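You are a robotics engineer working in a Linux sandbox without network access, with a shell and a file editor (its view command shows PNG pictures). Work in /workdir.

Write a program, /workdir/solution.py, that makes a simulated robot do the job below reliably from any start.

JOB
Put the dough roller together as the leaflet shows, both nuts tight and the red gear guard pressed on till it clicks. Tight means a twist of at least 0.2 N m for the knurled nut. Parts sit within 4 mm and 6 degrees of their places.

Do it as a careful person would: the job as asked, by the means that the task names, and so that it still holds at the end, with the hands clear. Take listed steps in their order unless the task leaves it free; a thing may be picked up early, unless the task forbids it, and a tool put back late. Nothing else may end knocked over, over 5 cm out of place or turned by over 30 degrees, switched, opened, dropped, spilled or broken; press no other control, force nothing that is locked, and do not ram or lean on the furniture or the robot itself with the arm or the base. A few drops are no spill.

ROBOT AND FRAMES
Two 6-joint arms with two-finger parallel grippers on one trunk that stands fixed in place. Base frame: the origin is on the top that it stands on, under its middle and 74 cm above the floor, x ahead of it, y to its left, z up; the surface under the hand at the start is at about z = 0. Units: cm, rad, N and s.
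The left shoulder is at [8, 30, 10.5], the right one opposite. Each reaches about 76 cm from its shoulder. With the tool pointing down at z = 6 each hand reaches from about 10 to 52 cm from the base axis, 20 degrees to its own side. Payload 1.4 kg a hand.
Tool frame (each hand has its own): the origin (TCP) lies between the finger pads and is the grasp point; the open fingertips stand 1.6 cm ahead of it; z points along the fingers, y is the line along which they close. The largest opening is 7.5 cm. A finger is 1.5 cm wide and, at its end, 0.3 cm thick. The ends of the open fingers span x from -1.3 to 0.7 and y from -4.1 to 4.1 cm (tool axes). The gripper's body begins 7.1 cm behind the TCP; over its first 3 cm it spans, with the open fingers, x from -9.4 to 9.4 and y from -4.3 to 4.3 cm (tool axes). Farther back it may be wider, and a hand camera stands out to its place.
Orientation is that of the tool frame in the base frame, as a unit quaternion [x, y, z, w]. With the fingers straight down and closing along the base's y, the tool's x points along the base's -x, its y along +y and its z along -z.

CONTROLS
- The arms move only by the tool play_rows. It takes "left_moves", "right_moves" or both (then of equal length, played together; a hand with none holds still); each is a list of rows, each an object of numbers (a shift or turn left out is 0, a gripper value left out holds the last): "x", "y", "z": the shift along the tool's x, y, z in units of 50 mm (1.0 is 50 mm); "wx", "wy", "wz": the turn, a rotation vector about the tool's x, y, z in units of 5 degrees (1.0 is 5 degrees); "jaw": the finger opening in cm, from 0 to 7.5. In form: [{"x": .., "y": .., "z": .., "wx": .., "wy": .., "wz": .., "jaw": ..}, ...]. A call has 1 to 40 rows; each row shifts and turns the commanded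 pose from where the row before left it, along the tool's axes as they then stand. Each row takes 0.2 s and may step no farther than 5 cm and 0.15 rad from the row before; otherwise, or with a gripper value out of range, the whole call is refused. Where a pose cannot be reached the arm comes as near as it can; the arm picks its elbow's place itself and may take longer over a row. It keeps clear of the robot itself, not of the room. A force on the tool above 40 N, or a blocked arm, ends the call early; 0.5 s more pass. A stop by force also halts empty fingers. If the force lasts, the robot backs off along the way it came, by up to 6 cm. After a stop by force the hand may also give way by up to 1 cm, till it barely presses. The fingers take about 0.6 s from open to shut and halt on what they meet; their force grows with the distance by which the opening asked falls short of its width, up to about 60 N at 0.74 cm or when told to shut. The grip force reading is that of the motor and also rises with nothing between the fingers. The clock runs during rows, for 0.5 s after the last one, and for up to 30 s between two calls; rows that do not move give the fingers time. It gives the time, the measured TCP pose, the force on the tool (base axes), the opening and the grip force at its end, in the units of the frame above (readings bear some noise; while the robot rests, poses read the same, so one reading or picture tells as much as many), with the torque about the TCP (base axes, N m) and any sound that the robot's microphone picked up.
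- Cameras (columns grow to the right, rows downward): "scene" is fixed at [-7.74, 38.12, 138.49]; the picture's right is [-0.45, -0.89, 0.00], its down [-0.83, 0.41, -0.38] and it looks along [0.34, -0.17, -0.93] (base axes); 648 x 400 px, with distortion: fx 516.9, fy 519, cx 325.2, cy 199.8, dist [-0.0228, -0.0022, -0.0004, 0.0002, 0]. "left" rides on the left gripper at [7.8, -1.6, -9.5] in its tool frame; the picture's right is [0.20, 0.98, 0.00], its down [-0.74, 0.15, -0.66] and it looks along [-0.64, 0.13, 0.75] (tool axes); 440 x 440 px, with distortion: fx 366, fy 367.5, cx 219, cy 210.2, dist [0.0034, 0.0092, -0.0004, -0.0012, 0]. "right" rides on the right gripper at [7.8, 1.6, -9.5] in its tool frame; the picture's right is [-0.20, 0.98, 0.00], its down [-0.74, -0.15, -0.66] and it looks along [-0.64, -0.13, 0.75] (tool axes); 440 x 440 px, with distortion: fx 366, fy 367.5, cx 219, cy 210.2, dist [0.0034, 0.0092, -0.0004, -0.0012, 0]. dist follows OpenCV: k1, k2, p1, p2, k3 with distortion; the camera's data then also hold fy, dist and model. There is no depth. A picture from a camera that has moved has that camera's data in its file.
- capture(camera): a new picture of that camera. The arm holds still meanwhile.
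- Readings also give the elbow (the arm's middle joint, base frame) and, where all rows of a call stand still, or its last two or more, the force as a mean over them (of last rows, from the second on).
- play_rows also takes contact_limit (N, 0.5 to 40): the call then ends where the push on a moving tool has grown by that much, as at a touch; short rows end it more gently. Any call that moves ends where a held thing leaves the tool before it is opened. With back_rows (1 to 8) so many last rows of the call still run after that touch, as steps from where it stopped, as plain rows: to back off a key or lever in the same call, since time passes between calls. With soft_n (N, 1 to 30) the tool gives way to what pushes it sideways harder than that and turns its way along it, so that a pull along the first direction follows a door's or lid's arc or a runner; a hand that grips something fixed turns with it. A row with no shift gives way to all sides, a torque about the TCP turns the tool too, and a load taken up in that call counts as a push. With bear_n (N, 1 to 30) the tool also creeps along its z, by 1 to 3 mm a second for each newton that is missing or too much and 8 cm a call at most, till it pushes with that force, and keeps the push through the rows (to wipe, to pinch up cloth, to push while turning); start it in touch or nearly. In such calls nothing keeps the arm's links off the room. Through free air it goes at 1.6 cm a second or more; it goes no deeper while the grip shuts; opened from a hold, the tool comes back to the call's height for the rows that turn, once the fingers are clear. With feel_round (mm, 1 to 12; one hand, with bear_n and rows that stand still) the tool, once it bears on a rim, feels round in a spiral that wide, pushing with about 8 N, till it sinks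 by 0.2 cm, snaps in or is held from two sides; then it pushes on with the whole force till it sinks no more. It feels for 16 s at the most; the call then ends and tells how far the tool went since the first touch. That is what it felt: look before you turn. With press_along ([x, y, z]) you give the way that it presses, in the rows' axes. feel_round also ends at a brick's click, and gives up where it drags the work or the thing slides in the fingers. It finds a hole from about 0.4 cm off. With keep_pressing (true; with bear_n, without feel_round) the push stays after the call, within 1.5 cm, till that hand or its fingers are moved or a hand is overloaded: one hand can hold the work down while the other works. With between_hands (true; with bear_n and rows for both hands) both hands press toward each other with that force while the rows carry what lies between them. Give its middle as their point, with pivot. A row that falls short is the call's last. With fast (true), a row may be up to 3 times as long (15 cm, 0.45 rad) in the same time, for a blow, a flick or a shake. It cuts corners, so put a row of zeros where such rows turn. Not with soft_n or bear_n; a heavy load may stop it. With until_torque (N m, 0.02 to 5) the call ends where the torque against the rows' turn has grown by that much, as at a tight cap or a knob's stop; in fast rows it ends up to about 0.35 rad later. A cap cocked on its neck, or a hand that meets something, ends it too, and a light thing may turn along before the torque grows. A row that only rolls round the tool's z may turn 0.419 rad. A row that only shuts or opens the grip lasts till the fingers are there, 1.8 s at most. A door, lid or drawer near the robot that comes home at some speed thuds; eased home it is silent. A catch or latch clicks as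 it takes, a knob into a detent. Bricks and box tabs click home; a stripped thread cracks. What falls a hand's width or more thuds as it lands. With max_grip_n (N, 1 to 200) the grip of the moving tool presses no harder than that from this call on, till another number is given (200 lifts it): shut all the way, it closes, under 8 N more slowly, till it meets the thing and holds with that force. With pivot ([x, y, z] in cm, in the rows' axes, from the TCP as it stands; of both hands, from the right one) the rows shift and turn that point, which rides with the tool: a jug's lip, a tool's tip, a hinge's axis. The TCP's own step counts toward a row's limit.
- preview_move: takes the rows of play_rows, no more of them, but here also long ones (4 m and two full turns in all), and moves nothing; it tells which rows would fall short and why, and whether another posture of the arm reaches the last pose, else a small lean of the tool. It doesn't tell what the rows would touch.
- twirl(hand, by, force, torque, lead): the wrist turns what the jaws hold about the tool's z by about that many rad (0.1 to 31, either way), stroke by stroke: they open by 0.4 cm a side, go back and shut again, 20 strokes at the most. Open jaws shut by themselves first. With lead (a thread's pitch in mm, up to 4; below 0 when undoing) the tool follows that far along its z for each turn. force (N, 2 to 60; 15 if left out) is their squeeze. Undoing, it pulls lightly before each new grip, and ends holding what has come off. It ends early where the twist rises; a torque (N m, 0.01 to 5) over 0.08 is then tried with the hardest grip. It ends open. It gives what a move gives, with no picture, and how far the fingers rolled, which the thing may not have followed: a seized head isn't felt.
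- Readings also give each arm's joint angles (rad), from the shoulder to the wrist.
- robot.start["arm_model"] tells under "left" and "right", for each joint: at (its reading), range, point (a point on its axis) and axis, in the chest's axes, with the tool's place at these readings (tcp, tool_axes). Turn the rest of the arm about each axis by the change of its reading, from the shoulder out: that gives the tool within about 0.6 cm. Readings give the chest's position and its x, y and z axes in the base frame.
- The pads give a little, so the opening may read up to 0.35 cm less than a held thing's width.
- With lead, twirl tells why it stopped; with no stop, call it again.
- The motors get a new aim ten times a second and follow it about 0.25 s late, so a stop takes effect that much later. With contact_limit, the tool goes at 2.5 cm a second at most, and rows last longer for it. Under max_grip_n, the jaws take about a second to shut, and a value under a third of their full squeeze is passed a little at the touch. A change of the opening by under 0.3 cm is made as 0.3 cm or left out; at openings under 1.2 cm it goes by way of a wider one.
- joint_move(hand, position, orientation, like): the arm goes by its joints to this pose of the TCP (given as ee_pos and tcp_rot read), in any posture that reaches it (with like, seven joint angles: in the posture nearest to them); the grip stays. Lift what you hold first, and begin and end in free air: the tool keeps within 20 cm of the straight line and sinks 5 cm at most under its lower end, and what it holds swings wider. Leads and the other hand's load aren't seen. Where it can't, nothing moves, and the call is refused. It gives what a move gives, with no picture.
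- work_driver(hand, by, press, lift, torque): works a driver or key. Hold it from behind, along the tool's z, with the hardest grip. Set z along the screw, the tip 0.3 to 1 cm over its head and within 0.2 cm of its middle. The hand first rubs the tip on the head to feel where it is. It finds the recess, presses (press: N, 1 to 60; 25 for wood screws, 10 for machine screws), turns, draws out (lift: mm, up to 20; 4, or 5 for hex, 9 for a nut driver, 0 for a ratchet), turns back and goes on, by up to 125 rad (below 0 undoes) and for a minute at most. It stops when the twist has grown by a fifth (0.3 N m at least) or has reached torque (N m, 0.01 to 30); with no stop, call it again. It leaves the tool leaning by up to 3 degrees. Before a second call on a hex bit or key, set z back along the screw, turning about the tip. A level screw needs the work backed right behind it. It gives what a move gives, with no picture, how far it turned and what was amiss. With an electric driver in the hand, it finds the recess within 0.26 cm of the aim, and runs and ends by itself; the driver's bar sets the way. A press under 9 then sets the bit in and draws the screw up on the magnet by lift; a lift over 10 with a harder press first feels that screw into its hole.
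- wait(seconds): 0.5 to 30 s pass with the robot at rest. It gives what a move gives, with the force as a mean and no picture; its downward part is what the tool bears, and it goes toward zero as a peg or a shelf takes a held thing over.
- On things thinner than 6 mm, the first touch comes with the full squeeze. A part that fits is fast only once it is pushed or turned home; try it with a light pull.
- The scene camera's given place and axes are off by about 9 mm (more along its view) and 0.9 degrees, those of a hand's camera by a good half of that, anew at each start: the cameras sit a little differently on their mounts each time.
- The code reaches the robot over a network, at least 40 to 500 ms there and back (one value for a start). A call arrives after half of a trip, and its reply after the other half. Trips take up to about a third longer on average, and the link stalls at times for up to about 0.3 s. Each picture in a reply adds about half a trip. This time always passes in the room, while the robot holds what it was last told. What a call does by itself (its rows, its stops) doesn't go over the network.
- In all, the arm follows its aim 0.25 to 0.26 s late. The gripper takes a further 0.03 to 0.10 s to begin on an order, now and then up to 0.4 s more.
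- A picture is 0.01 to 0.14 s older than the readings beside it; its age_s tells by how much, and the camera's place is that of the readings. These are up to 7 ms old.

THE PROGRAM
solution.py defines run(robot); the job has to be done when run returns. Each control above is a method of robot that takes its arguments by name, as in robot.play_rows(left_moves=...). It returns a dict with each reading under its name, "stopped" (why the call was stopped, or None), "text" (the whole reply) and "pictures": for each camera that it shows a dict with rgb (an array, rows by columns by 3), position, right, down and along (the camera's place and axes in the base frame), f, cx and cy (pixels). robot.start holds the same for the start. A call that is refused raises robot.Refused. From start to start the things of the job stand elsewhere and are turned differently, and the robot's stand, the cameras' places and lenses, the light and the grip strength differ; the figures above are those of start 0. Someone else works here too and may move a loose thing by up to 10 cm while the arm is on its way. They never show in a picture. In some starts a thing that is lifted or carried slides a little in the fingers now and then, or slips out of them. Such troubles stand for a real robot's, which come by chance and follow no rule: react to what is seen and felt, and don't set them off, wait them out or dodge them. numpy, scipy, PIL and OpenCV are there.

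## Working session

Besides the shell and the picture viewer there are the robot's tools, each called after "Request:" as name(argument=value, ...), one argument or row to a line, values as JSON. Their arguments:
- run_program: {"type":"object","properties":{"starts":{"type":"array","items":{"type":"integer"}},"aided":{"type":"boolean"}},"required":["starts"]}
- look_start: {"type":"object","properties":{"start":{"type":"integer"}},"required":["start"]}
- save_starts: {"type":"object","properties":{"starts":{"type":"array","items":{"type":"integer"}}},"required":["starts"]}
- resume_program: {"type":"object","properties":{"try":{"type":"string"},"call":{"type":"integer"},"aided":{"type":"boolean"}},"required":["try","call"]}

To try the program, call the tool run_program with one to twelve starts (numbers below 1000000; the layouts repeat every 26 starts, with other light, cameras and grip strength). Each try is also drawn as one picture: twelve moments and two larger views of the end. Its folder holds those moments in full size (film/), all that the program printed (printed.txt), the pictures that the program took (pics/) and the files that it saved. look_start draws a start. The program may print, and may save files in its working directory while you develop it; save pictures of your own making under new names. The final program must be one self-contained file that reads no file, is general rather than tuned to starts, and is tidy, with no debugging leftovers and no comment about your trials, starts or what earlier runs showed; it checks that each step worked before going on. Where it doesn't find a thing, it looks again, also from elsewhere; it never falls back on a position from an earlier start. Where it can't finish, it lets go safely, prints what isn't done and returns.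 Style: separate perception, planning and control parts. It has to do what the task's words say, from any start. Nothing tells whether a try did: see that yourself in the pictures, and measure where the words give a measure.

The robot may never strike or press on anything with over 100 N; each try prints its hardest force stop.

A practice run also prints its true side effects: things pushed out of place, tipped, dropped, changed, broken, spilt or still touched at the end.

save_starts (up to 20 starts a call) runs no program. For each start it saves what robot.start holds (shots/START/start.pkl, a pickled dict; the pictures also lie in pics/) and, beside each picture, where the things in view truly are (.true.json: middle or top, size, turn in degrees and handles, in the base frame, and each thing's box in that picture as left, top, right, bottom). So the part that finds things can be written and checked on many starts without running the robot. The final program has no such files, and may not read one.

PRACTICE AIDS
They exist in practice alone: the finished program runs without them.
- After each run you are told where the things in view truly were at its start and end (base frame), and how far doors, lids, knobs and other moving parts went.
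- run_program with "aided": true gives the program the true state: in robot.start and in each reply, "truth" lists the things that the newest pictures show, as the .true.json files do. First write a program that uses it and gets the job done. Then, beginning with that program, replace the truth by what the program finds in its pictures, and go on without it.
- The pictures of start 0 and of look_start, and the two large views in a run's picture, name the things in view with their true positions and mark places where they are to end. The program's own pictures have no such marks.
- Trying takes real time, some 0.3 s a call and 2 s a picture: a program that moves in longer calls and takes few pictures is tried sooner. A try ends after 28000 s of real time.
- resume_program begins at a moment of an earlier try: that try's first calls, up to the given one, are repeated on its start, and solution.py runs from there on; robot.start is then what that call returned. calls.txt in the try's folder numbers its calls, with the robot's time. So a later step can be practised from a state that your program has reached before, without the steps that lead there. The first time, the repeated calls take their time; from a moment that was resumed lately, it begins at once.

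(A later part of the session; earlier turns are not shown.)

```bash
cd /workdir; cat src/a_geometry.py src/e_calibration.py src/f_world.py
```

```text
"""Assembles the dough roller as its leaflet shows.

Lengths are in cm, angles in rad, forces in N. A pose is a 4 x 4 matrix.
"""
import collections
import functools
import itertools
from dataclasses import dataclass, field

import cv2
import numpy as np
from scipy.optimize import least_squares, linear_sum_assignment
from scipy.sparse.csgraph import dijkstra
from scipy.spatial import ConvexHull, cKDTree
from scipy.spatial.transform import Rotation

# ======================================================================================
# Geometry
# ======================================================================================

UP = np.array([0.0, 0.0, 1.0])
DEG = np.pi / 180


def rot_x(a):
    c, s = np.cos(a), np.sin(a)
    return np.array([[1, 0, 0], [0, c, -s], [0, s, c]])


def rot_y(a):
    c, s = np.cos(a), np.sin(a)
    return np.array([[c, 0, s], [0, 1, 0], [-s, 0, c]])


def rot_z(a):
    c, s = np.cos(a), np.sin(a)
    return np.array([[c, -s, 0], [s, c, 0], [0, 0, 1]])


def rot_of(vector):
    return cv2.Rodrigues(np.asarray(vector, float))[0]


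def rotvec(R):
    return Rotation.from_matrix(R).as_rotvec()


def pose(position=(0, 0, 0), R=None):
    T = np.eye(4)
    T[:3, 3] = position
    if R is not None:
        T[:3, :3] = R
    return T


def flat_pose(x, y, yaw, z=0.0):
    return pose((x, y, z), rot_z(yaw))


def inv(T):
    return pose(-T[:3, :3].T @ T[:3, 3], T[:3, :3].T)


def apply(T, points):
    return np.asarray(points, float) @ T[:3, :3].T + T[:3, 3]


def shifted(T, shift):
    return pose(T[:3, 3] + shift, T[:3, :3])


def turned(T, about, yaw):
    """T turned about the upright line through a point."""
    return pose(about, rot_z(yaw)) @ shifted(T, -about)


def nudged(T, step):
    """T moved by a shift and a rotation vector, both in its own axes."""
    return T @ pose(step[:3], rot_of(step[3:]))


def step_to(A, B):
    """The step that nudges A into B."""
    D = inv(A) @ B
    return np.r_[D[:3, 3], rotvec(D[:3, :3])]


def blend(A, B, t):
    return nudged(A, t * step_to(A, B))


def distance(A, B):
    step = step_to(A, B)
    return np.linalg.norm(step[:3]), np.linalg.norm(step[3:])


def yaw_of(T):
    return np.arctan2(T[1, 0], T[0, 0])


def tilt_of(T):
    return np.arccos(np.clip(T[2, 2], -1, 1))


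def wrapped(angle, period=2 * np.pi):
    return (angle + period / 2) % period - period / 2


def unit(v):
    return v / np.maximum(np.linalg.norm(v, axis=-1, keepdims=True), 1e-12)


def orthonormal(M):
    U, _, V = np.linalg.svd(M)
    return U @ V


class Solid:
    """A convex body between two rings of corners; a smooth one has no edges along its side."""

    def __init__(self, low, high, paint, smooth=False):
        self.low, self.high = np.array(low, float), np.array(high, float)
        self.paint, self.smooth = paint, smooth
        self.corners = np.vstack([self.low, self.high])
        self.middle = self.corners.mean(0)
        self.radius = np.linalg.norm(self.corners - self.middle, axis=1).max()
        ahead_low, ahead_high = np.roll(self.low, -1, 0), np.roll(self.high, -1, 0)
        sides = np.cross(ahead_high - self.low, self.high - ahead_low)
        ends = [np.cross(ring, np.roll(ring, -1, 0)).sum(0) for ring in (self.low, self.high)]
        anchors = np.vstack([(self.low + ahead_high) / 2, self.low[:1], self.high[:1]])
        normals = unit(np.vstack([sides] + ends))
        self.normals = normals * np.sign(((anchors - self.middle) * normals).sum(1))[:, None]
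        self.offsets = (self.corners @ self.normals.T).max(0)

    def depth(self, points):
        """How far the points lie outside (below 0: inside)."""
        return (points @ self.normals.T - self.offsets).max(-1)

    def entry(self, eye, rays):
        """The multiple of each ray at which it enters, or infinity."""
        gap = self.offsets - self.normals @ eye
        rate = rays @ self.normals.T
        rate = np.where(np.abs(rate) < 1e-12, 1e-12, rate)
        t = gap / rate
        enter = np.where(rate < 0, t, -np.inf).max(1)
        leave = np.where(rate > 0, t, np.inf).min(1)
        return np.where((enter < leave) & (leave > 0), enter, np.inf)

    def moved(self, T):
        return Solid(apply(T, self.low), apply(T, self.high), self.paint, self.smooth)


def ring(outline, axis, at):
    return np.insert(np.array(outline, float), axis, at, axis=1)


def prism(outline, axis, start, end, paint):
    return Solid(ring(outline, axis, start), ring(outline, axis, end), paint)


def box(xs, ys, zs, paint):
    return prism([(xs[0], ys[0]), (xs[1], ys[0]), (xs[1], ys[1]), (xs[0], ys[1])], 2, *zs, paint)


def circle(centre, radius, sides=24):
    a = np.arange(sides) * 2 * np.pi / sides
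    return np.array(centre) + radius * np.c_[np.cos(a), np.sin(a)]


def rod(centre, radius, axis, start, end, paint, end_radius=None, sides=24):
    return Solid(ring(circle(centre, radius, sides), axis, start),
                 ring(circle(centre, end_radius or radius, sides), axis, end), paint, smooth=True)


class Shape:
    """A rigid body made of convex solids, with points spread along the edges that a picture shows."""

    def __init__(self, solids, marks=(), spacing=0.15, like=None):
        self.solids = solids
        self.corners = np.vstack([s.corners for s in solids])
        self.low, self.high = self.corners.min(0), self.corners.max(0)
        self.middle = (self.low + self.high) / 2
        self.radius = np.linalg.norm(self.corners - self.middle, axis=1).max()
        starts, ends, sides, drawn = [], [], [], []
        for s in solids:
            count = len(s.low)
            starts += [s.low, s.high, s.low]
            ends += [np.roll(s.low, -1, 0), np.roll(s.high, -1, 0), s.high]
            beside = np.stack([np.roll(s.normals[:count], 1, 0), s.normals[:count]], 1)
            sides += [np.zeros((2 * count, 2, 3)), beside * s.smooth]
            drawn += [False] * (3 * count)
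        for outline in marks:
            starts.append(outline)
            ends.append(np.roll(outline, -1, 0))
            sides.append(np.zeros((len(outline), 2, 3)))
            drawn += [True] * len(outline)
        starts, ends, sides = np.vstack(starts), np.vstack(ends), np.vstack(sides)
        spans = ends - starts
        if like is None:
            counts = np.maximum(1, np.round(np.linalg.norm(spans, axis=1) / spacing)).astype(int)
            edge = np.repeat(np.arange(len(counts)), counts)
            share = np.concatenate([(np.arange(n) + 0.5) / n for n in counts])
            true = np.array(drawn)[edge] | self._on_edge(
                starts[edge] + share[:, None] * spans[edge], unit(spans[edge]), sides[edge].any((1, 2)))
            self.edge, self.share = edge[true], share[true]
        else:
            self.edge, self.share = like.edge, like.share
        self.points = starts[self.edge] + self.share[:, None] * spans[self.edge]
        self.tangents = unit(spans[self.edge])
        self.sides = sides[self.edge]
        self.smooth = self.sides.any((1, 2))

    def _on_edge(self, points, tangents, smooth):
        """False where an edge of one solid is buried in the body or lies in a flat face of it."""
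        u = unit(np.cross(tangents, [0.31, 0.57, 0.76]))
        v = np.cross(tangents, u)
        inside = np.zeros(len(points), int)
        for a in np.arange(16) * np.pi / 8:
            inside += self.depth(points + 0.01 * (np.cos(a) * u + np.sin(a) * v)) < 0
        return (inside < 15) & (smooth | (inside != 8))

    def depth(self, points):
        return np.min([s.depth(points) for s in self.solids], 0)

    def cast(self, eye, rays):
        """For each ray from the eye, the multiple at which it meets the body, and which solid it meets."""
        nearest, which = np.full(len(rays), np.inf), np.full(len(rays), -1)
        ways = unit(rays)
        for k, s in enumerate(self.solids):
            to = s.middle - eye
            near = np.flatnonzero(to @ to - (ways @ to) ** 2 < s.radius ** 2)
            if len(near):
                t = s.entry(eye, rays[near])
                closer = t < nearest[near]
                nearest[near[closer]], which[near[closer]] = t[closer], k
        return nearest, which

    def hides(self, eye, points, slack=0.0):
        rays = points - eye
        return self.cast(eye, rays)[0] < 1 - slack / np.linalg.norm(rays, axis=1)

    def seen_from(self, eye):
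        """The indices of the edge points that the body itself leaves in view."""
        facing = np.einsum('nij,nj->ni', self.sides, self.points - eye)
        index = np.flatnonzero(~self.smooth | (facing[:, 0] * facing[:, 1] < 0))
        return index[~self.hides(eye, self.points[index], 0.05)]


# ======================================================================================
# Perception: where the hands truly are
# ======================================================================================

class Calibration:
    """Learns each arm's joint offsets and the shift of its foot from its camera's views of the frame."""

    SPREAD = np.r_[np.array([0.6, 0.7, 0.5, 2.0, 1.3, 2.6]) * DEG, 0.45, 0.3, 0.12]
    FRAME_SPREAD = np.array([0.3, 0.3, 1.5 * DEG])
    TOOL_SAG = pose((-0.12, 0.0, -0.15))
    PIVOT = pose((0, 0, 8))
    SLOP = np.diag(np.r_[[0.06] * 3, [0.1 * DEG] * 3] ** 2)

    def __init__(self):
        self.errors = {side: np.zeros(9) for side in SIDES}
        self.start_over(np.eye(4))

    def start_over(self, frame):
        """Begins anew from the pose at which the frame has been found."""
        self.found_at, self.frame_error, self.views = np.array([*frame[:2, 3], yaw_of(frame)]), np.zeros(3), []

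    def true_tool(self, side, q, errors=None):
        errors = self.errors[side] if errors is None else errors
        return pose(errors[6:]) @ tool_at(side, q + errors[:6]) @ self.TOOL_SAG

    def posture(self, side, T):
        """The joint readings at which the tool truly has this pose (or these poses)."""
        errors = self.errors[side]
        return posture_for(side, pose(-errors[6:]) @ T @ inv(self.TOOL_SAG)) - errors[:6]

    def count(self, side):
        return sum(view[0] == side for view in self.views)

    @property
    def frame(self):
        return flat_pose(*self.found_at + self.frame_error)

    def add(self, side, q, seen, information):
        """Takes in the frame's pose in the tool's axes, as seen at the joint readings q. Of many views from
        nearly one posture, only the newest counts."""
        spread = np.linalg.inv(carried(information, self.PIVOT) + np.eye(6)) + self.SLOP
        self.views = [view for view in self.views if view[0] != side or np.abs(view[1] - q).max() > 4 * DEG]
        self.views.append((side, q, seen @ self.PIVOT, np.linalg.cholesky(np.linalg.inv(spread)).T))
        self.solve()

    def solve(self):
        sides, postures, seen, weights = (np.array(column) for column in zip(*self.views))

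        def misfit(x):
            tools = np.zeros_like(seen)
            for side, errors in zip(SIDES, x[:18].reshape(2, 9) * self.SPREAD):
                tools[sides == side] = self.true_tool(side, postures[sides == side], errors)
            D = inv(flat_pose(*self.found_at + x[18:] * self.FRAME_SPREAD) @ self.PIVOT) @ tools @ seen
            steps = np.c_[D[:, :3, 3], Rotation.from_matrix(D[:, :3, :3]).as_rotvec()]
            return np.r_[np.einsum('nij,nj->ni', weights, steps).ravel(), x]

        x = np.r_[np.concatenate([self.errors[side] / self.SPREAD for side in SIDES]), self.frame_error / self.FRAME_SPREAD]
        for loss in ('linear', 'soft_l1'):
            x = least_squares(misfit, x, loss=loss, f_scale=2.5, max_nfev=10).x
        self.errors = dict(zip(SIDES, x[:18].reshape(2, 9) * self.SPREAD))
        self.frame_error = x[18:] * self.FRAME_SPREAD


# ======================================================================================
# What is known
# ======================================================================================

class Setback(Exception):
    """Something did not work out; the job takes stock and tries again in another way."""


class Lost(Setback):
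    """A part is no longer where it was; the job takes stock and goes after it."""


@dataclass(eq=False)
class Hold:
    """A thing between the fingers, and its pose in the tool's axes. `bias` is by how much it seems to be off a place on
    the frame when it is truly there."""
    thing: Thing
    pose: np.ndarray
    width: float
    bias: np.ndarray = field(default_factory=lambda: np.zeros(3))


class World:
    """What is known about the robot and the things around it. `seated` tells which thing each step has put on the frame,
    `slack` how far those that are not yet fast stand above their seats, `strayed` where a part of a kind was lost,
    and `spots` where the bare table is within reach."""

    def __init__(self):
        self.calibration = Calibration()
        self.things, self.seated, self.slack, self.strayed = [], {}, {}, {}
        self.postures, self.openings, self.holds = {}, {}, dict.fromkeys(SIDES)
        self.outline, self.spots = None, None

    @property
    def frame(self):
        return next((thing for thing in self.things if thing.kind is FRAME), None)

    def tool(self, side):
        return self.calibration.true_tool(side, self.postures[side])

    def seat(self, step):
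        return shifted(self.frame.pose @ step.seat, UP * self.slack.get(step, 0))

    def is_done(self, step):
        return step in self.seated and step not in self.slack

    def open_steps(self, kind):
        return [step for stage in STAGES for step in stage if step.kind is kind and step not in self.seated]

    def due_before(self, kind):
        """The parts that are yet to go on the frame before those of a kind do, as they will sit there."""
        earlier = itertools.takewhile(lambda stage: stage[0].kind is not kind, STAGES)
        return [Thing(step.kind, self.seat(step)) for stage in earlier for step in stage if step not in self.seated]

    def is_held(self, thing):
        return any(hold and hold.thing is thing for hold in self.holds.values())

    def loose(self, kind=None):
        """The things of a kind, or the parts of any kind, that are not yet on the frame."""
        return [thing for thing in self.things
                if (thing.kind is kind if kind else thing.kind.grips) and thing not in self.seated.values()]

    def missing(self):
        return [kind for group in BY_SIZE for kind in group for _ in range(kind.count - sum(t.kind is kind for t in self.things))]

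    def add(self, kind, T):
        self.things.append(Thing(kind, T))
        if kind is FRAME:
            self.calibration.start_over(T)
            self.refresh()

    def set_in(self, step, thing):
        self.seated[step] = thing
        if step.kind is NUT:
            self.slack[step] = step.catch

    def unseat(self, step):
        self.slack.pop(step, None)
        return self.seated.pop(step)

    def lose(self, thing):
        self.things.remove(thing)
        self.strayed[thing.kind] = thing.middle

    def drop(self, side):
        """Takes it that the held thing has fallen straight down, until a picture tells better."""
        thing, self.holds[side] = self.holds[side].thing, None
        thing.pose, thing.exact = shifted(thing.pose, -UP * thing.lowest), False
        self.strayed[thing.kind] = thing.middle

    def refresh(self):
        """Lets the frame follow the calibration, the seated parts the frame and the held ones their hands."""
        if self.frame:
            self.frame.pose = self.calibration.frame
            for step, thing in self.seated.items():
                thing.pose = self.seat(step)
        for side, hold in self.holds.items():
            if hold:
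                hold.thing.pose = self.tool(side) @ hold.pose
```

```bash
cd /workdir; cat src/j_arms.py src/k_scout.py
```

```text
# ======================================================================================
# Control: moving the arms
# ======================================================================================

OUT_OF_REACH = 'out of reach'


def row_for(step):
    return dict(zip(('x', 'y', 'z', 'wx', 'wy', 'wz'), map(float, np.r_[step[:3] / 5, step[3:] / (5 * DEG)])))


def rows_between(A, B):
    shift, turn = distance(A, B)
    poses = [blend(A, B, t) for t in np.linspace(0, 1, int(max(shift / 4.8, turn / 0.145)) + 2)]
    return [row_for(step_to(a, b)) for a, b in zip(poses, poses[1:])]


def paced(count):
    """Shares of a way of `count` full steps, with shorter steps at both ends."""
    rows = int(np.ceil(count)) + 3
    steps = np.minimum(np.minimum(np.arange(1, rows + 1), np.arange(rows, 0, -1)), 3.0)
    return np.cumsum(steps) / steps.sum()


class Arms:
    """Moves the arms. Every move starts from the measured pose, so an error left by one is made good by the next."""

    def __init__(self, robot, world):
        self.robot, self.world, self.read, self.asked, self.forces, self.sounds = robot, world, {}, {}, {}, ''
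        self.take(robot.start)

    def take(self, reply):
        self.sounds += str(reply.get('heard') or '')
        for side in SIDES:
            self.world.openings[side], self.forces[side] = reply[side + '_opening'], np.array(reply[side + '_contact_force'])
            self.world.postures[side] = np.delete(reply[side + '_joint angles'], 2)
            self.note(side, pose(reply[side + '_ee_pos'], Rotation.from_quat(reply[side + '_tcp_rot']).as_matrix()))

    def note(self, side, read):
        """Takes in the tool's pose as it reads, which tells the joint angles more finely than their own readings do."""
        self.read[side], posture = read, posture_for(side, read)
        if np.abs(posture - self.world.postures[side]).max() < 0.05:
            self.world.postures[side] = posture
        self.world.refresh()

    def send(self, side, rows, **options):
        try:
            reply = self.robot.play_rows(**{side + '_moves': rows}, **options)
        except self.robot.Refused as refusal:
            raise Setback('a move was refused: %s' % refusal)
        self.take(reply)
        hold = self.world.holds[side]
        if hold and self.world.openings[side] < min(0.4 * hold.width, 0.5):
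            self.world.drop(side)
            raise Lost('the %s slipped out of the fingers' % hold.thing.kind.name)
        return reply

    def play(self, side, poses, jaw=None, pressing=False, **options):
        """Takes the tool through poses, given as they are to read. Returns why it stopped early, if it did.
        After `pressing`, the next move starts from the last pose asked."""
        start = self.asked.pop(side, self.read[side])
        rows = [row for a, b in zip([start] + poses, poses) for row in rows_between(a, b)]
        if jaw is not None:
            rows[0]['jaw'] = float(jaw)
        for k in range(0, len(rows), 40):
            reply = self.send(side, rows[k:k + 40], **options)
            if reply['stopped']:
                return reply['stopped']
            if any(OUT_OF_REACH in key for key in reply):
                return OUT_OF_REACH
        if pressing:
            self.asked[side] = poses[-1]
        return None

    def set_jaw(self, side, opening, **options):
        self.send(side, [{'jaw': float(opening)}, {}], **options)

    def shut_on(self, side, width, squeeze=200):
        """Shuts the fingers. Returns whether they have met something of this width."""
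        self.set_jaw(side, 0, max_grip_n=squeeze)
        return max(width - 0.55, 0.4 * width) < self.world.openings[side] < width + 0.3

    def follow(self, side, postures, jaw=None):
        """Goes along straight lines in joint space."""
        poses = []
        for a, b in zip([self.world.postures[side], *postures], postures):
            tools = tool_at(side, np.linspace(a, b, 9))
            shift, turn = 8 * np.max([distance(*pair) for pair in zip(tools, tools[1:])], 0)
            poses += list(tool_at(side, a + paced(max(shift / 3.5, turn / 0.13))[:, None] * (b - a)))
        return self.play(side, poses, jaw)

    def is_at(self, side, posture):
        shift, turn = distance(self.read[side], tool_at(side, posture))
        return shift < 1.5 and turn < 4 * DEG

    def travel(self, side, goal, jaw=None):
        """Goes to a posture by a free path. The jaws move on the way if there is room at its start, or else at its end."""
        if goal is None:
            raise Setback('the %s arm does not reach' % side)
        world = self.world
        early = jaw if jaw and Surroundings(world, side).gaps(world.postures[side][None], FULL_OPENING)[0] > 1.5 else None
        for _ in range(3):
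            stopped = self.follow(side, find_path(world, side, goal, early or world.openings[side]), early)
            if stopped and stopped != OUT_OF_REACH:
                raise Setback('the %s arm was stopped: %s' % (side, stopped))
            if self.is_at(side, goal):
                if jaw and abs(world.openings[side] - jaw) > 0.3:
                    self.set_jaw(side, jaw)
                return
        raise Setback('the %s arm fell short' % side)

    def travel_to(self, side, T, jaw=None):
        self.travel(side, eased(self.world, side, T), jaw)

    def park(self, side, outward=65 * DEG):
        goal = parking(self.world, side, outward)
        if not self.is_at(side, goal):
            self.travel(side, goal)

    def reading_for(self, side, T):
        posture = self.world.calibration.posture(side, T)
        if leeway(posture) < -0.04:
            raise Setback('the %s arm does not reach' % side)
        return tool_at(side, posture)

    def glide(self, side, T, pace=1.5, **options):
        """Goes to a true pose in a straight line, by `pace` cm a row at most."""
        start, goal = self.read[side], self.reading_for(side, T)
        shift, turn = distance(start, goal)
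        count = int(max(shift / pace, turn / 0.07)) + 1
        return self.play(side, [blend(start, goal, (k + 1) / count) for k in range(count)], **options)

    def settle(self, side, T, limit=None):
        """Goes to a pose, by feel if a limit is given, and again while friction leaves the tool off it. Returns the miss."""
        for _ in range(3):
            free = self.feel_to(side, T, limit) if limit else not self.glide(side, T)
            miss = distance(self.world.tool(side), T)[0]
            if miss < 0.35 or not free:
                break
        return miss

    def reaches(self, side, T):
        return leeway(self.world.calibration.posture(side, T)) > 0.04

    def within_reach(self, side, T, about=None):
        """The tool pose T, leant where the arm would not reach it otherwise; if nothing helps, the pose that the tool has."""
        goal = eased(self.world, side, T, about)
        return self.world.tool(side) if goal is None else self.world.calibration.true_tool(side, goal)

    def rise(self, side, height):
        """Draws the tool back upward."""
        T = self.world.tool(side)
        self.through(side, [self.within_reach(side, backed_off(T, h)) for h in np.linspace(0, height, int(height / 1.2) + 2)[1:]])

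    def through(self, side, poses, **options):
        return self.play(side, [self.reading_for(side, T) for T in poses], **options)

    def feel_to(self, side, T, limit, pace=0.5):
        """Glides until something stops the tool. The joints' friction can feign a touch, so it tries again while it gets on."""
        for attempt in range(5):
            before = self.world.tool(side)
            if not self.glide(side, T, pace, contact_limit=limit):
                return True
            if attempt and distance(before, self.world.tool(side))[0] < 0.2:
                break
        return False

    def tap(self, side, T, way, depth, stir=0.0):
        """Shakes the joints' friction off just short of the pose T, then goes `depth` beyond it along a way. With `stir`
        it goes on in a spiral that wide, so that a part that has landed beside its hole finds it."""
        fading, share = np.linspace(0.9, 0, 10), np.linspace(0, 1, 21 if stir else 1)[1:]
        shifts = [(0, 0, -0.3)] * 2 + [(0.55 * f * np.cos(14 * f), 0.55 * f * np.sin(14 * f), -0.3) for f in fading]
        shifts += [(0, 0, z) for z in np.linspace(-0.3, depth, 8)[1:]]
        shifts += [(stir * min(1, 2 * s, 6 - 6 * s) * np.cos(18 * s), stir * min(1, 2 * s, 6 - 6 * s) * np.sin(18 * s), depth) for s in share]
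        across, start = unit(np.cross(way, Y + Z)), self.reading_for(side, T)
        axes = np.array([across, np.cross(across, way), way])
        return self.play(side, [shifted(start, shift @ axes) for shift in np.array(shifts)], pressing=True)

    def press_to_click(self, side, most):
        """Presses down harder and harder, up to a force, and keeps the tool from drifting aside. Returns whether it clicked."""
        start, self.sounds = self.read[side], ''
        for _ in range(10):
            drift = ((self.read[side] - start)[:3, 3] * [1, 1, 0]).clip(-0.3, 0.3)
            stopped = self.play(side, [shifted(self.asked.get(side, self.read[side]), -0.6 * UP - 0.6 * drift)], pressing=True)
            if 'snap' in self.sounds or 'click' in self.sounds:
                return True
            if stopped or self.forces[side][2] > most:
                break
        return False

    def unload(self, side):
        """Stops pressing, and stays where the tool is."""
        if side in self.asked:
            self.play(side, [self.read[side]])


# ======================================================================================
# Control: looking for things
# ======================================================================================

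SURVEY_ANGLES = (65 * DEG, 20 * DEG, 105 * DEG)


def sits(step, off):
    """Whether a part with this pose in its seat's axes is in its place. A nut may be anywhere on its stud, and for
    the guard its click is the finer proof."""
    corners, scale = step.kind.shape.corners, 2.5 if step.kind is GUARD else 1
    moved = apply(off, corners) - corners - UP * np.clip(off[2, 3], 0, STUD_TOP - step.seat[2, 3]) * (step.kind is NUT)
    return np.linalg.norm(moved.mean(0)) < 0.45 * scale and np.linalg.norm(moved, axis=1).max() < 0.75 * scale


class Scout:
    """Moves the arms so that the cameras show what is needed. One arm works at a time, while the other is parked."""

    def __init__(self, world, arms, sight):
        self.world, self.arms, self.sight, self.overview = world, arms, sight, sight.overview
        self.working, self.searched = None, collections.defaultdict(collections.Counter)

    def stand_back(self, outward=SURVEY_ANGLES[0]):
        for side in sorted(SIDES, key=lambda side: side != self.working):
            self.arms.park(side, outward)

    def take_stock(self):
        self.sight.overlook()
        self.overview.take_stock()

    def survey(self):
        """Finds what is on the table, moving the arms out of the fixed camera's way."""
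        self.overview.take_stock()
        for side in SIDES:
            self.arms.rise(side, max(0, 20 - self.world.tool(side)[2, 3]))
        for angle in SURVEY_ANGLES:
            self.stand_back(angle)
            self.world.things.clear()
            self.take_stock()
            if not any(kind.grips or kind is FRAME for kind in self.world.missing()):
                break

    def view(self, points, sides, used=(), near=None):
        """Brings the camera of one of these arms to where it shows some points, away from the postures used before.
        Returns that arm's side, or None."""
        world, least = self.world, max(19, 1.3 * np.linalg.norm(np.ptp(points, axis=0)))
        options = [(side, least + np.array(more)) for side in sides for more in ((0, 10), (10, 25))] + [(side, (45, 75)) for side in sides]
        for side, ranges in options:
            close_to = near if near is not None and side == sides[0] else world.postures[side]
            posture = viewpoint(world, side, self.sight.mounts[side], points, ranges, used, close_to)
            if posture is not None:
                self.arms.park(other_side(side))
                self.working = side
                self.arms.travel(side, posture, FULL_OPENING)
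                return side
        return None

    def views(self, points, sides, count, near=None):
        """Goes to one view of some points after the other, and yields the side of the arm that has it."""
        used = []
        while len(used) < count and (side := self.view(points, sides, used, near)):
            used.append(self.world.postures[side])
            yield side

    def nearer_first(self, point):
        return sorted(SIDES, key=lambda side: np.linalg.norm(point - shoulder(side)))

    def take_over(self, side):
        """Lets an arm work. The first time, it looks at the frame from a few places to learn how its readings are off."""
        self.arms.park(other_side(side))
        self.working, calibration = side, self.world.calibration
        for _ in () if calibration.count(side) else self.views(self.world.frame.middle[None], [side], 7):
            self.sight.frame_in(self.sight.look(side))
            if calibration.count(side) >= 3:
                break

    def inspect(self, thing, hop):
        """Measures a loose part closely, from near the grip that is planned, until a view bears out what was thought before."""
        side, seen, faced = hop.side if hop else self.nearer_first(thing.middle)[0], [], False
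        self.take_over(side)
        near = eased(self.world, side, backed_off(hop.start @ hop.grip.pose, 7)) if hop else None
        for count, viewer in enumerate(self.views(thing.extent, [side, other_side(side)], 5 if thing.kind is GUARD else 3, near)):
            T, plain = self.sight.recognise_around(viewer, thing)
            if T is not None:
                seen.append(thing.pose)
                thing.pose, thing.exact, faced = T, True, faced or plain
            if T is not None and faced and any(thing.kind.lie_alike(T, earlier) for earlier in seen) or count and not seen:
                break
        if not seen:
            self.overview.refuted.append(thing)
            self.overview.forget(thing)
            self.world.lose(thing)
            raise Lost('the %s is not where it was' % thing.kind.name)

    def confirm(self, side, step):
        """Checks that the part that has just been let go sits in its place."""
        thing, seen = self.world.seated[step], None
        for _ in itertools.chain([side], self.views(thing.extent, [side], 2)):
            off = self.sight.off_seat(side, step, thing)
            if off is not None:
                if sits(step, off):
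                    return
                seen = off
        self.world.unseat(step)
        if seen is None:
            self.world.lose(thing)
            raise Lost('the %s is not to be seen on the frame' % thing.kind.name)
        thing.pose = self.world.seat(step) @ seen
        raise Setback('the %s does not sit in its place' % thing.kind.name)

    def find(self, kind):
        """Sees to it that a loose thing of this kind is known: by the fixed camera if it can, or else by the hands' cameras."""
        for angle in SURVEY_ANGLES:
            if not self.world.loose(kind):
                self.stand_back(angle)
                self.take_stock()
        if not self.world.loose(kind) and not self.hunt(kind):
            self.overview.refuted.clear()
            raise Setback('no %s is to be found' % kind.name)

    def found_seated(self, step):
        """Looks whether a part that has gone astray has ended up in its place after all."""
        world, thing = self.world, Thing(step.kind, self.world.seat(step))
        for side in self.views(thing.extent, self.nearer_first(thing.middle), 2):
            off = self.sight.off_seat(side, step, thing, 0.5)
            if off is not None:
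                thing.pose = world.seat(step) @ off
                world.things.append(thing)
                if sits(step, off) and step.kind is not GUARD:
                    world.set_in(step, thing)
                return True
        return False

    def hunt(self, kind):
        """Looks over the table with the hands' cameras: first where the fixed one cannot see, and where the part was lost."""
        world, spots = self.world, self.world.spots
        doubt = np.where(self.overview.shows(spots), 0.1, 1.0)
        if kind in world.strayed:
            near_frame = world.frame and np.linalg.norm((world.strayed[kind] - world.frame.middle)[:2]) < 14
            if near_frame and any(self.found_seated(step) for step in world.open_steps(kind)):
                return True
            doubt *= 1 + 20 * np.exp(-np.linalg.norm((spots - world.strayed[kind])[:, :2], axis=1) / 8)
        close, searched = cKDTree(spots).query_ball_point(spots, 7), self.searched[kind]
        for _ in range(8):
            left = doubt * 0.2 ** np.array([searched[tuple(spot)] for spot in spots])
            target = np.argmax([left[some].sum() for some in close])
            searched.update(map(tuple, spots[close[target]]))
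            if side := self.view(spots[target][None], self.nearer_first(spots[target])):
                searched.update(map(tuple, spots[self.sight.search_with(side)]))
                if world.loose(kind):
                    searched.clear()
                    return True
        return False
```

```bash
cd /workdir; cat src/l_handler.py src/m_job.py
```

```text
# ======================================================================================
# Control: handling the parts
# ======================================================================================

SEATED, ASTRAY = 0.42, 0.7
PLATE_SEATED, PLATE_ON_PINS = 0.65, 1.1
NUT_SQUEEZE, NUT_TWIST = 40, 0.33
CLIP_FORCE = 24


class Handler:
    """Picks parts up, puts them down, fits them to the frame and makes them fast."""

    def __init__(self, world, arms, sight):
        self.world, self.arms, self.sight = world, arms, sight

    def pick(self, hop):
        world, arms, side, grip, thing = self.world, self.arms, hop.side, hop.grip, hop.thing
        thing.pose = hop.start
        opening = widest_opening(world, side, thing, thing.pose @ grip.pose, grip.width)
        arms.travel_to(side, backed_off(thing.pose @ grip.pose), opening)
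        gone = self.sight.is_gone(side, thing)
        T, thing.exact = thing.pose @ grip.pose, False
        if gone or not has_room(world, side, T, [thing]):
            raise Setback('the %s is not where the hand expects it' % thing.kind.name)
        arms.settle(side, arms.within_reach(side, backed_off(T, APPROACH - 0.3)))
        miss = arms.settle(side, arms.within_reach(side, T), 12)
        sunk = np.clip((world.tool(side) - T)[2, 3], 0, max(0, -thing.lowest))
        T = shifted(T, UP * sunk)
        if miss - sunk > 0.6:
            raise Setback('the fingers do not get round the %s' % thing.kind.name)
        if not arms.shut_on(side, grip.width):
            arms.set_jaw(side, opening)
            raise Setback('the fingers missed the %s' % thing.kind.name)
        self.sight.overview.forget(thing)
        play = step_to(world.tool(side), T) * [1, 0, 1, 0, 1, 0]
        world.holds[side], thing.exact = Hold(thing, nudged(np.eye(4), play) @ inv(grip.pose), grip.width), True
        self.lift(side)
        if not self.sight.held_in(self.sight.look(side)):
            raise Setback('the %s does not sit well between the fingers' % thing.kind.name)

    def lift(self, side):
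        """Lifts the held part clear of everything. If it does not come, lets go of it where it is."""
        thing = self.world.holds[side].thing
        T = self.arms.within_reach(side, shifted(self.world.tool(side), UP * lift_to_clear(self.world, thing)))
        if not self.arms.feel_to(side, T, 20):
            self.let_go(side)
            raise Setback('the %s does not come up' % thing.kind.name)

    def let_go(self, side):
        """Opens the fingers and draws them up clear of the part."""
        self.arms.unload(side)
        hold, self.world.holds[side] = self.world.holds[side], None
        hold.thing.exact = False
        self.sight.overview.forget(hold.thing)
        self.arms.set_jaw(side, opened(hold.width, TIGHT_GAP))
        tips = apply(self.world.tool(side), fingers(3.0).corners)[:, 2].min()
        self.arms.rise(side, np.clip(hold.thing.extent[:, 2].max() - tips + 1, 2.2, 8))

    def put_down(self, side, place):
        hold = self.world.holds[side]
        self.arms.travel_to(side, shifted(place @ inv(hold.pose), UP * APPROACH))
        self.sight.held_in(self.sight.look(side))
        self.arms.glide(side, self.arms.within_reach(side, shifted(place @ inv(hold.pose), UP * 0.8)))
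        self.lower(side, 2.1)

    def lower(self, side, depth):
        """Lowers the held part until it bears on something, and lets go of it."""
        thing = self.world.holds[side].thing
        self.arms.feel_to(side, self.arms.within_reach(side, shifted(self.world.tool(side), -UP * depth)), 6, 0.25)
        self.world.strayed[thing.kind] = thing.middle
        self.let_go(side)

    def misplacement(self, side, place):
        """Looks at the held part and the frame. Returns how the part is off a place in the frame's axes, as a shift
        and an angle, and the tool's pose that puts it there."""
        picture, hold = self.sight.look(side), self.world.holds[side]
        self.sight.held_in(picture)
        frame, place = self.sight.frame_in(picture), shifted(place, hold.bias)
        T = self.arms.within_reach(side, frame @ place @ inv(hold.pose), (frame @ place)[:3, 3])
        return (inv(frame) @ hold.thing.pose - place)[:3, 3], distance(self.world.tool(side), T)[1], T

    def line_up(self, side, place):
        """Brings the held part to a free place in the frame's axes. Returns the tool's pose for that."""
        for _ in range(4):
            shift, angle, T = self.misplacement(side, place)
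            if np.linalg.norm(shift[:2]) < 0.3 and abs(shift[2]) < 0.5 and angle < 1.2 * DEG:
                break
            self.arms.glide(side, T)
        return T

    def rejudge_distance(self, side, height):
        """A plate that bears on its pins but seems to stand higher is farther from the camera than it seems.
        Takes that into account, and returns whether it makes a difference."""
        hold = self.world.holds[side]
        change = np.clip(hold.bias[2] + height - PLATE_ON_PINS, 0, 0.7) - hold.bias[2]
        if hold.thing.kind is not PLATE or abs(change) < 0.2:
            return False
        sight = (inv(self.world.frame.pose) @ self.world.tool(side))[:3, :3] @ unit((self.sight.mounts[side] - hold.pose)[:3, 3] * [1, 0, 1])
        hold.bias = (hold.bias[2] + change) * np.r_[sight[:2] / max(sight[2], 0.6), 1]
        return True

    def insert(self, side, start, place, overshoot):
        """Moves the held part from a free place in the frame's axes into a narrow one. Friction leaves the hand off its aim
        by the same amount whenever it comes the same way, so the miss of one try is made good in the next."""
        world, arms, hold, aim = self.world, self.arms, self.world.holds[side], None
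        lead = (start - place)[:3, 3]
        back, way = unit(lead), -world.frame.pose[:3, :3] @ unit(lead)
        for attempt in range(14):
            if aim is None:
                aim, length, held = self.line_up(side, start), np.linalg.norm(lead), hold.pose
            if not has_room(world, side, world.frame.pose @ place @ inv(hold.pose)):
                raise Setback('the %s has shifted too far in the fingers' % hold.thing.kind.name)
            stir = 0.6 * (attempt % 3 == 2)
            arms.tap(side, aim, way, 1.15, stir)
            shift, angle, T = self.misplacement(side, place)
            if SEATED < shift @ back < length - 0.65 and np.linalg.norm(np.cross(shift, back)) < ASTRAY:
                arms.feel_to(side, shifted(T, way * overshoot), 8, 0.4)
                shift, angle, T = self.misplacement(side, place)
            left, (slid, swung) = shift @ back, distance(held, hold.pose)
            seated = left < (PLATE_SEATED - hold.bias[2] / 2 if hold.thing.kind is PLATE else SEATED)
            if np.linalg.norm(np.cross(shift, back)) > ASTRAY or not seated and (slid > 0.5 or swung > 3 * DEG):
                arms.feel_to(side, arms.within_reach(side, shifted(world.tool(side), way * (left - np.linalg.norm(lead)))), 15)
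                aim = None
            elif seated:
                return
            elif self.rejudge_distance(side, left):
                aim = None
            elif left < length - 0.65:
                length = left + 0.4
                aim = arms.within_reach(side, shifted(T, -way * length))
            elif not stir:
                here, there = hold.thing.pose, shifted(T @ hold.pose, -way * left)
                aim = shifted(turned(aim, here[:3, 3], yaw_of(there @ inv(here))), (there - here)[:3, 3])
        raise Setback('the %s does not go in' % hold.thing.kind.name)

    def clip_on(self, side, seat):
        """Sets the held part right over its clip and presses it down until it clicks."""
        hold, above = self.world.holds[side], shifted(seat, 0.35 * UP)
        aim = shifted(self.misplacement(side, above)[2], 0.35 * UP)
        for attempt in range(12):
            self.arms.tap(side, aim, -UP, 0.35)
            shift, angle, T = self.misplacement(side, above)
            if np.abs(shift[:2]).max() > ASTRAY:
                break
            aim = self.arms.within_reach(side, shifted(T, UP * shift[2]) @ inv(self.world.tool(side)) @ aim, hold.thing.pose[:3, 3])
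            ready = np.abs(shift[:2]).max() < 0.13 and angle < 1.5 * DEG
            if shift[2] < 0.8 and (ready or attempt % 3 == 2) and self.arms.press_to_click(side, CLIP_FORCE + attempt):
                return
        raise Setback('the %s does not click' % hold.thing.kind.name)

    def fit(self, hop):
        """Brings the held part along its way to its seat, and lets go of it there."""
        world, side, step, hold = self.world, hop.side, hop.step, self.world.holds[hop.side]
        seat = step.kind.twin_nearest(step.seat, inv(world.frame.pose) @ hop.goal)
        entries = [world.frame.pose @ shifted(seat, step.way[0] + UP * extra) @ inv(hold.pose) for extra in (1.2, 0.7, 0.2)]
        self.arms.travel_to(side, next((T for T in entries if self.arms.reaches(side, T)), entries[-1]))
        passed = []
        try:
            for start, end in step.legs:
                passed.append(shifted(seat, start))
                self.insert(side, passed[-1], shifted(seat, end), 0.5 * (start is step.way[-1] and step.kind is not GUARD))
            if step.kind is NUT:
                self.start_thread(side, step)
            elif step.kind is GUARD:
                self.clip_on(side, seat)
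        except Setback:
            for place in passed[::-1] if world.holds[side] else ():
                self.arms.feel_to(side, self.arms.within_reach(side, world.frame.pose @ place @ inv(hold.pose)), 15)
            raise
        world.set_in(step, hop.thing)
        self.let_go(side)

    def start_thread(self, side, step):
        """Gives the held nut, which sits on its stud's smooth tip, its first turn."""
        world = self.world
        tools, fine = circling(world, side, world.holds[side].thing, shifted(world.tool(side), -UP * 0.4), world.seat(step)[:3, 3])
        self.arms.through(side, tools[:np.r_[True, fine[1:], False].argmin()], pressing=True)

    def tighten(self, side, step, stroke):
        """Turns a nut down, stroke by stroke, until it has reached its seat and its twist stops a stroke at once."""
        world, arms, nut, opening = self.world, self.arms, self.world.seated[step], opened(NUT_WIDTH, TIGHT_GAP + 0.2)
        arms.travel_to(side, backed_off(pose(nut.pose[:3, 3]) @ stroke[0], 2.2), opening)
        for _ in range(10 * 60 // len(stroke)):
            arms.glide(side, pose(nut.pose[:3, 3]) @ stroke[0])
            off = self.sight.off_seat(side, step, nut)
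            if off is not None:
                world.slack[step] = np.clip(off[2, 3], 0, step.catch + 0.2)
            world.refresh()
            tools = pose(nut.pose[:3, 3]) @ stroke
            if not arms.shut_on(side, NUT_WIDTH, NUT_SQUEEZE):
                arms.set_jaw(side, opening, max_grip_n=200)
                world.lose(world.unseat(step))
                raise Lost('the nut is not on its stud')
            stopped = arms.through(side, tools[1:], until_torque=NUT_TWIST)
            reached = np.argmin([distance(T, world.tool(side))[1] for T in tools])
            arms.set_jaw(side, opening, max_grip_n=200)
            if stopped and reached < 5 and world.slack[step] < 0.3:
                del world.slack[step]
                return arms.rise(side, APPROACH)
            arms.through(side, tools[reached::-1])
        raise Setback('the nut does not get tight')


# ======================================================================================
# The job
# ======================================================================================

class Job:
    """Works through the leaflet. After a setback it frees the hands, takes stock and goes on from what it then knows."""

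    MOST_TRIES, MOST_SETBACKS = 80, 24

    def __init__(self, robot):
        self.world = World()
        self.arms = Arms(robot, self.world)
        self.sight = Sight(robot, self.world, self.arms)
        self.scout = Scout(self.world, self.arms, self.sight)
        self.handler = Handler(self.world, self.arms, self.sight)
        self.failed, self.setbacks = [], 0

    def steps_due(self):
        """What is left of the first stage that is not done."""
        return next(filter(None, ([step for step in stage if not self.world.is_done(step)] for stage in STAGES)), [])

    def dislike(self, kind, side, grip):
        """A change of arms costs a little; a grip like one that has failed costs more."""
        alike = [distance(twin @ hop.grip.pose, grip.pose) for hop in self.failed if hop.thing.kind is kind and hop.side == side
                 for twin in kind.twins[:1]]
        return 0.8 * (side != self.scout.working) + sum(2.0 * np.exp(-shift - turn / (20 * DEG)) for shift, turn in alike)

    def plan(self, things, aside=False):
        return best_hop([GripPlanner(self.world, thing, step, functools.partial(self.dislike, thing.kind), aside)
                         for thing in things for step in self.world.open_steps(thing.kind)])

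    def next_hop(self, kind):
        """The next carry toward putting a part of this kind on the frame, with that part or one in the way."""
        world, scout = self.world, self.scout
        thing = about_to_be_shut_in(world)
        if not thing:
            scout.find(kind)
        things, aside = [thing] if thing else world.loose(kind), False
        for _ in range(3):
            if not things:
                return None
            hop = self.plan(things, aside)
            thing = hop.thing if hop else min(things, key=lambda thing: thing.exact)
            scout.inspect(thing, hop)
            hop = self.plan([thing], aside)
            in_the_way = lying_on(world, thing) or (None if hop else crowding(world, thing))
            if not in_the_way:
                if hop and (hop.cost < GripPlanner.DEAD_END or aside or thing.kind is not kind):
                    return hop
                break
            things, aside = [in_the_way], in_the_way.kind is not kind
        raise Setback('no way to bring the %s to its place' % thing.kind.name)

    def carry(self, hop):
        self.scout.take_over(hop.side)
        try:
            self.handler.pick(hop)
            if hop.final:
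                self.handler.fit(hop)
                self.scout.confirm(hop.side, hop.step)
            else:
                self.handler.put_down(hop.side, hop.goal)
        except Setback as setback:
            if not isinstance(setback, Lost):
                self.failed.append(hop)
            raise

    def tighten(self, step):
        strokes = {side: longest_stroke(self.world, side, self.world.seated[step]) for side in SIDES}
        side = max(SIDES, key=lambda side: len(strokes[side]) * (1.5 if side == self.scout.working else 1))
        if len(strokes[side]) < 8:
            raise Setback('no room to turn the nut')
        self.scout.take_over(side)
        self.handler.tighten(side, step, strokes[side])

    def advance(self):
        """Tightens one nut or carries one part."""
        steps = self.steps_due()
        if any(self.world.holds.values()):
            self.free_hands()
        self.scout.take_stock()
        self.scout.find(FRAME)
        for step in steps:
            if step in self.world.slack:
                return self.tighten(step)
        if hop := self.next_hop(steps[0].kind):
            self.carry(hop)

    def free_hands(self):
        """Puts down what is held, on a free spot if there is a way to one, and draws the arms back."""
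        for side, hold in self.world.holds.items():
            if hold:
                try:
                    self.handler.lift(side)
                    hop = self.plan([hold.thing], aside=True)
                    if hop:
                        self.handler.put_down(side, hop.goal)
                finally:
                    if self.world.holds[side]:
                        self.handler.lower(side, hold.thing.lowest + 1)
            elif side == self.scout.working:
                self.arms.rise(side, APPROACH)
        self.scout.stand_back()

    def attempt(self, action):
        """Returns whether the action went through. If it did not, the hands are freed for what comes next."""
        for first, doing in zip((True, False, False), (action, self.free_hands, self.free_hands)):
            try:
                doing()
                return first
            except Exception as trouble:
                print('Setback:', trouble)
                self.setbacks += first
        return False

    def run(self):
        any(self.attempt(self.scout.survey) for _ in range(3))
        for _ in range(self.MOST_TRIES):
            if self.steps_due() and self.setbacks < self.MOST_SETBACKS:
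                self.attempt(self.advance)
        self.attempt(self.scout.stand_back)
        undone = [step.kind.name for stage in STAGES for step in stage if not self.world.is_done(step)]
        print('Not done: ' + ', '.join(undone) if undone else 'The dough roller is assembled.')


def run(robot):
    Job(robot).run()
```

```bash
cd /workdir; cat src/h_space.py
```

```text
# ======================================================================================
# Planning: free space and paths
# ======================================================================================

def skin(solids, spacing):
    """Points spread over the outside of solids."""
    points = []
    for solid in solids:
        low, high = solid.low, solid.high
        ahead_low, ahead_high = np.roll(low, -1, 0), np.roll(high, -1, 0)
        patches = list(zip(low, ahead_low, high, ahead_high))
        for end in (low, high):
            patches += [(a, b, end.mean(0), end.mean(0)) for a, b in zip(end, np.roll(end, -1, 0))]
        for a, b, c, d in patches:
            u, v = (np.linspace(0, 1, int(np.linalg.norm(e) / spacing * 2) + 2) for e in (b - a, c - a))
            u, v = u[:, None, None], v[None, :, None]
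            points.append(((a + u * (b - a)) * (1 - v) + (c + u * (d - c)) * v).reshape(-1, 3))
    points = np.vstack(points)
    points = points[np.min([solid.depth(points) for solid in solids], 0) > -0.05]
    outermost = np.argsort(-np.linalg.norm(points - points.mean(0), axis=1), kind='stable')
    first = np.unique(np.floor(points[outermost] / spacing), axis=0, return_index=True)[1]
    return np.vstack([points[outermost[first]]] + [solid.corners for solid in solids if not solid.smooth])


@functools.lru_cache(200)
def hand_skin(side, opening, spacing):
    return skin(hand_solids(side, opening), spacing)


@functools.lru_cache(2)
def hand_outline(side):
    """The outermost corners of the hand behind its fingers."""
    corners = np.vstack([solid.corners for solid in hand_solids(side, 4.0)])
    corners = corners[corners[:, 2] < -2]
    return corners[ConvexHull(corners).vertices]


@functools.lru_cache(50)
def part_skin(kind, spacing):
    return skin(kind.shape.solids, spacing)


class Space:
    """Obstacles, as groups of solids, and how far points stay from them."""

    FAR = 3.0

    def __init__(self, groups):
        self.groups = []
        for solids in groups:
            bounds = np.array([[solid.corners.min(0), solid.corners.max(0)] for solid in solids]) + [[-self.FAR], [self.FAR]]
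            self.groups.append((bounds[:, 0].min(0), bounds[:, 1].max(0), list(zip(solids, bounds))))

    def gaps(self, points):
        """For each cloud of points (the last axis but one), its least distance from an obstacle."""
        flat = points.reshape(-1, 3)
        gap, low, high = np.full(len(flat), self.FAR), flat.min(0), flat.max(0)
        for group_low, group_high, members in self.groups:
            if (group_low < high).all() and (group_high > low).all():
                near = np.flatnonzero(((flat > group_low) & (flat < group_high)).all(1))
                some = flat[near]
                for solid, (solid_low, solid_high) in members if len(near) else ():
                    inside = ((some > solid_low) & (some < solid_high)).all(1)
                    gap[near[inside]] = np.minimum(gap[near[inside]], solid.depth(some[inside]))
        return gap.reshape(points.shape[:-1]).min(-1)


def placed(points, poses):
    """A cloud of points at each of several poses."""
    poses = np.asarray(poses)
    return points @ np.swapaxes(poses[..., :3, :3], -1, -2) + poses[..., None, :3, 3]


SPHERE = unit(np.array([v for v in itertools.product((-1, 0, 1), repeat=3) if np.abs(v).sum() in (1, 3)], float))


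class Surroundings:
    """How far one arm, with what it holds, stays from the table, the things there and to come, and the rest of the robot.
    With `alone`, the other arm is taken to be out of the way."""

    def __init__(self, world, side, without=(), alone=False, to_come=()):
        self.world, self.side, self.hold = world, side, world.holds[side]
        self.other = None if alone else world.postures[other_side(side)]
        self.space = Space([thing.bulk for thing in (*world.things, *to_come) if thing not in without and not world.is_held(thing)])

    def own_gaps(self, postures, opening):
        """How far the hand and wrist stay from the zones that the robot keeps clear."""
        tools, joints = chain(self.side, postures)
        balls = hand_balls(self.side, round(opening, 1))
        ahead = turns(2, -SIDES[self.side] * postures[:, 0]) @ turns(1, postures[:, 1:4].sum(1) - np.pi) @ [6.5, 0, 0]
        points = np.hstack([placed(balls[:, :3], tools), joints[:, 2:], (joints[:, 3] + ahead)[:, None]])
        return (body_gaps(points, self.side, postures, self.other) - np.r_[balls[:, 3], 3.3, 3.55, 3.7]).min(-1)

    def gaps(self, postures, opening, *options, **named):
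        return np.minimum(self.own_gaps(postures, opening), self.thing_gaps(postures, opening, *options, **named))

    def thing_gaps(self, postures, opening, spacing=0.9, loaded=True, floor=0.0):
        tools, joints = self.world.calibration.true_tool(self.side, postures), chain(self.side, postures)[1]
        hand, gaps = placed(hand_skin(self.side, round(opening, 1), spacing), tools), []
        if self.hold and loaded:
            part = placed(part_skin(self.hold.thing.kind, spacing), tools @ self.hold.pose)
            hand = np.hstack([hand, part])
            gaps.append(body_gaps(part[:, ::5], self.side, postures, self.other).min(-1) + 0.5)
        shares = np.array([0.7, 1, 1.2, 1.4, 1.6, 1.8, 2, 2.5, 3])
        link = np.minimum(shares.astype(int), 2)
        axis = joints[:, link] + (shares - link)[:, None] * (joints[:, link + 1] - joints[:, link])
        arm = (axis[:, :, None] + 4.0 * SPHERE).reshape(len(postures), -1, 3)
        return np.min(gaps + [self.space.gaps(hand), self.space.gaps(arm), hand[..., 2].min(-1) - floor], 0)


LEANS = np.r_[np.arange(0, 6, 0.5), np.arange(6, 62, 2)] * DEG
LEAST_LEEWAY, SLIGHT_LEAN = 0.02, 3.5 * DEG


def leant(side, poses, about, angles):
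    """Tool poses leant outward, away from the arm's shoulder, about a point each."""
    leans = Rotation.from_rotvec(unit(np.cross(about - shoulder(side), UP)) * np.reshape(angles, (-1, 1))).as_matrix()
    result = np.tile(np.eye(4), (len(leans), 1, 1))
    result[:, :3, :3], result[:, :3, 3] = leans @ poses[..., :3, :3], about + (leans @ (poses[..., :3, 3] - about)[..., None])[..., 0]
    return result


def eased(world, side, T, about=None):
    """The posture for the tool pose T, leant about a point by as little as lets the arm reach it; or None."""
    postures = world.calibration.posture(side, leant(side, T, T[:3, 3] if about is None else about, LEANS))
    within = np.flatnonzero(leeway(postures) > LEAST_LEEWAY)
    return postures[within[0]] if len(within) else None


def postures_near(world, side, poses, lean=SLIGHT_LEAN):
    """The postures for tool poses; where the arm does not quite reach one, for that pose with a slight lean."""
    postures = world.calibration.posture(side, poses)
    short = leeway(postures) <= LEAST_LEEWAY
    if short.any():
        postures[short] = world.calibration.posture(side, leant(side, poses[short], poses[short, :3, 3], lean))
    return postures


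LEVERS = np.array([45.0, 45.0, 35.0, 24.0, 18.0, 11.0])


def travel_between(a, b):
    """About how far the hand's parts move between two postures."""
    return np.linalg.norm((a - b) * LEVERS, axis=-1)


def find_path(world, side, goal, opening):
    """Postures that lead to the goal along straight lines in joint space, well clear of everything."""
    around, start, random = Surroundings(world, side), world.postures[side], np.random.default_rng(0)
    ends = np.array([start, goal])
    end_gaps, end_tools = around.gaps(ends, opening), world.calibration.true_tool(side, ends)
    raised = [eased(world, side, shifted(T, UP * height)) for T in end_tools for height in (2, 4, 7, 11, 16)]
    anchors = np.array([start, goal] + [q for q in raised if q is not None])

    def clear(postures, margin, growth):
        gone = travel_between(postures[:, None], ends).clip(0.5) - 0.5
        return around.gaps(postures, opening) >= np.minimum(margin, (end_gaps - 0.15 + growth * gone).min(1))

    for count, margin, growth in ((40, 2.2, 0.2), (120, 1.5, 0.08), (250, 0.8, 0.02)):
        a, b = anchors[random.integers(len(anchors), size=(2, count))]
        nodes = a + random.random((count, 1)) * (b - a) + random.normal(size=(count, 6)) * [0.2, 0.25, 0.25, 0.25, 0.15, 0.25]
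        nodes = np.vstack([anchors[2:], nodes.clip(JOINT_RANGE[:, 0] + [0.1, 0.1, 0.3, 0.1, 0.2, 0.1], JOINT_RANGE[:, 1] - 0.1)])
        nodes = np.vstack([ends, nodes[clear(nodes, margin, growth) & (tool_at(side, nodes)[:, 2, 2] < -0.2)]])
        lengths, checked = travel_between(nodes[:, None], nodes) + 2.0, set()
        while len(checked) < 2 * count:
            before = dijkstra(lengths, indices=1, return_predecessors=True)[1]
            route = [0]
            while route[-1] > 1 or len(route) == 1:
                route.append(before[route[-1]])
            if route[-1] < 0:
                break
            for i, j in zip(route, route[1:]):
                if frozenset((i, j)) not in checked:
                    checked.add(frozenset((i, j)))
                    if not clear(np.linspace(nodes[i], nodes[j], int(lengths[i, j] / 1.6) + 3), margin, growth).all():
                        lengths[i, j] = lengths[j, i] = np.inf
                        break
            else:
                return nodes[route[1:]]
    raise Setback('no free path for the %s arm' % side)


def parking(world, side, outward):
    """A folded posture, turned by about the given angle toward the arm's own side, that is clear of everything."""
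    angles = outward * SIDES[side] + np.array([0, -10, 10, -20, 20, -35, -50, -70, -90]) * DEG * SIDES[side]
    postures = posture_for(side, np.array([pose(shoulder(side) + [29 * np.cos(a), 29 * np.sin(a), 13.5], pointing(a, 25 * DEG))
                                           for a in angles]))
    return postures[Surroundings(world, side, alone=True).gaps(postures, FULL_OPENING).argmax()]


def viewpoint(world, side, mount, points, ranges, used, near):
    """A free posture in which the hand's camera has some points well in view, away from the postures used before
    and close to the one called near; or None."""
    random, tries, target = np.random.default_rng(len(used)), 600, points.mean(0)
    bearing = np.arctan2(*(target - shoulder(side))[1::-1])
    R = (turns(2, bearing + random.uniform(-0.6, 0.6, tries)) @ DOWN @ turns(1, -random.uniform(-0.15, 0.9, tries))
         @ turns(2, random.uniform(-1.9, 1.9, tries)))
    tools = np.tile(np.eye(4), (tries, 1, 1))
    seen = apply(mount, random.uniform(*ranges, (tries, 1)) * unit(np.array([0, -0.22, 1])))
    tools[:, :3, :3], tools[:, :3, 3] = R, target - np.einsum('nij,nj->ni', R, seen)
    postures, cameras = world.calibration.posture(side, tools), tools @ mount
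    fine = (leeway(postures) > 0.06) & (cameras[:, 2, 2] < -0.55)
    for other in used:
        fine &= travel_between(postures, other) > 14
    if not fine.any():
        return None
    postures, cameras = postures[fine], cameras[fine]
    local, inner = placed(points, np.linalg.inv(cameras)), (points + target) / 2
    lines = inner[:, None] + np.linspace(0.08, 0.5, 14)[:, None] * (cameras[:, None, None, :3, 3] - inner[:, None])
    hidden = Space([thing.bulk for thing in world.things if np.linalg.norm(thing.middle - target) > 0.5]).gaps(lines) < 0
    hidden |= (np.abs(local[..., :2] / local[..., 2:] + [0, 0.04]) > [0.54, 0.47]).any(-1)
    hidden |= fingers(FULL_OPENING).hides(mount[:3, 3], apply(mount, local.reshape(-1, 3))).reshape(hidden.shape)
    around = Surroundings(world, side, alone=True)
    best_first = postures[np.argsort(travel_between(postures, near) + 120 * hidden.mean(1))]
    return next((q for q in best_first if around.gaps(q[None], FULL_OPENING)[0] >= Space.FAR - 0.1), None)
```

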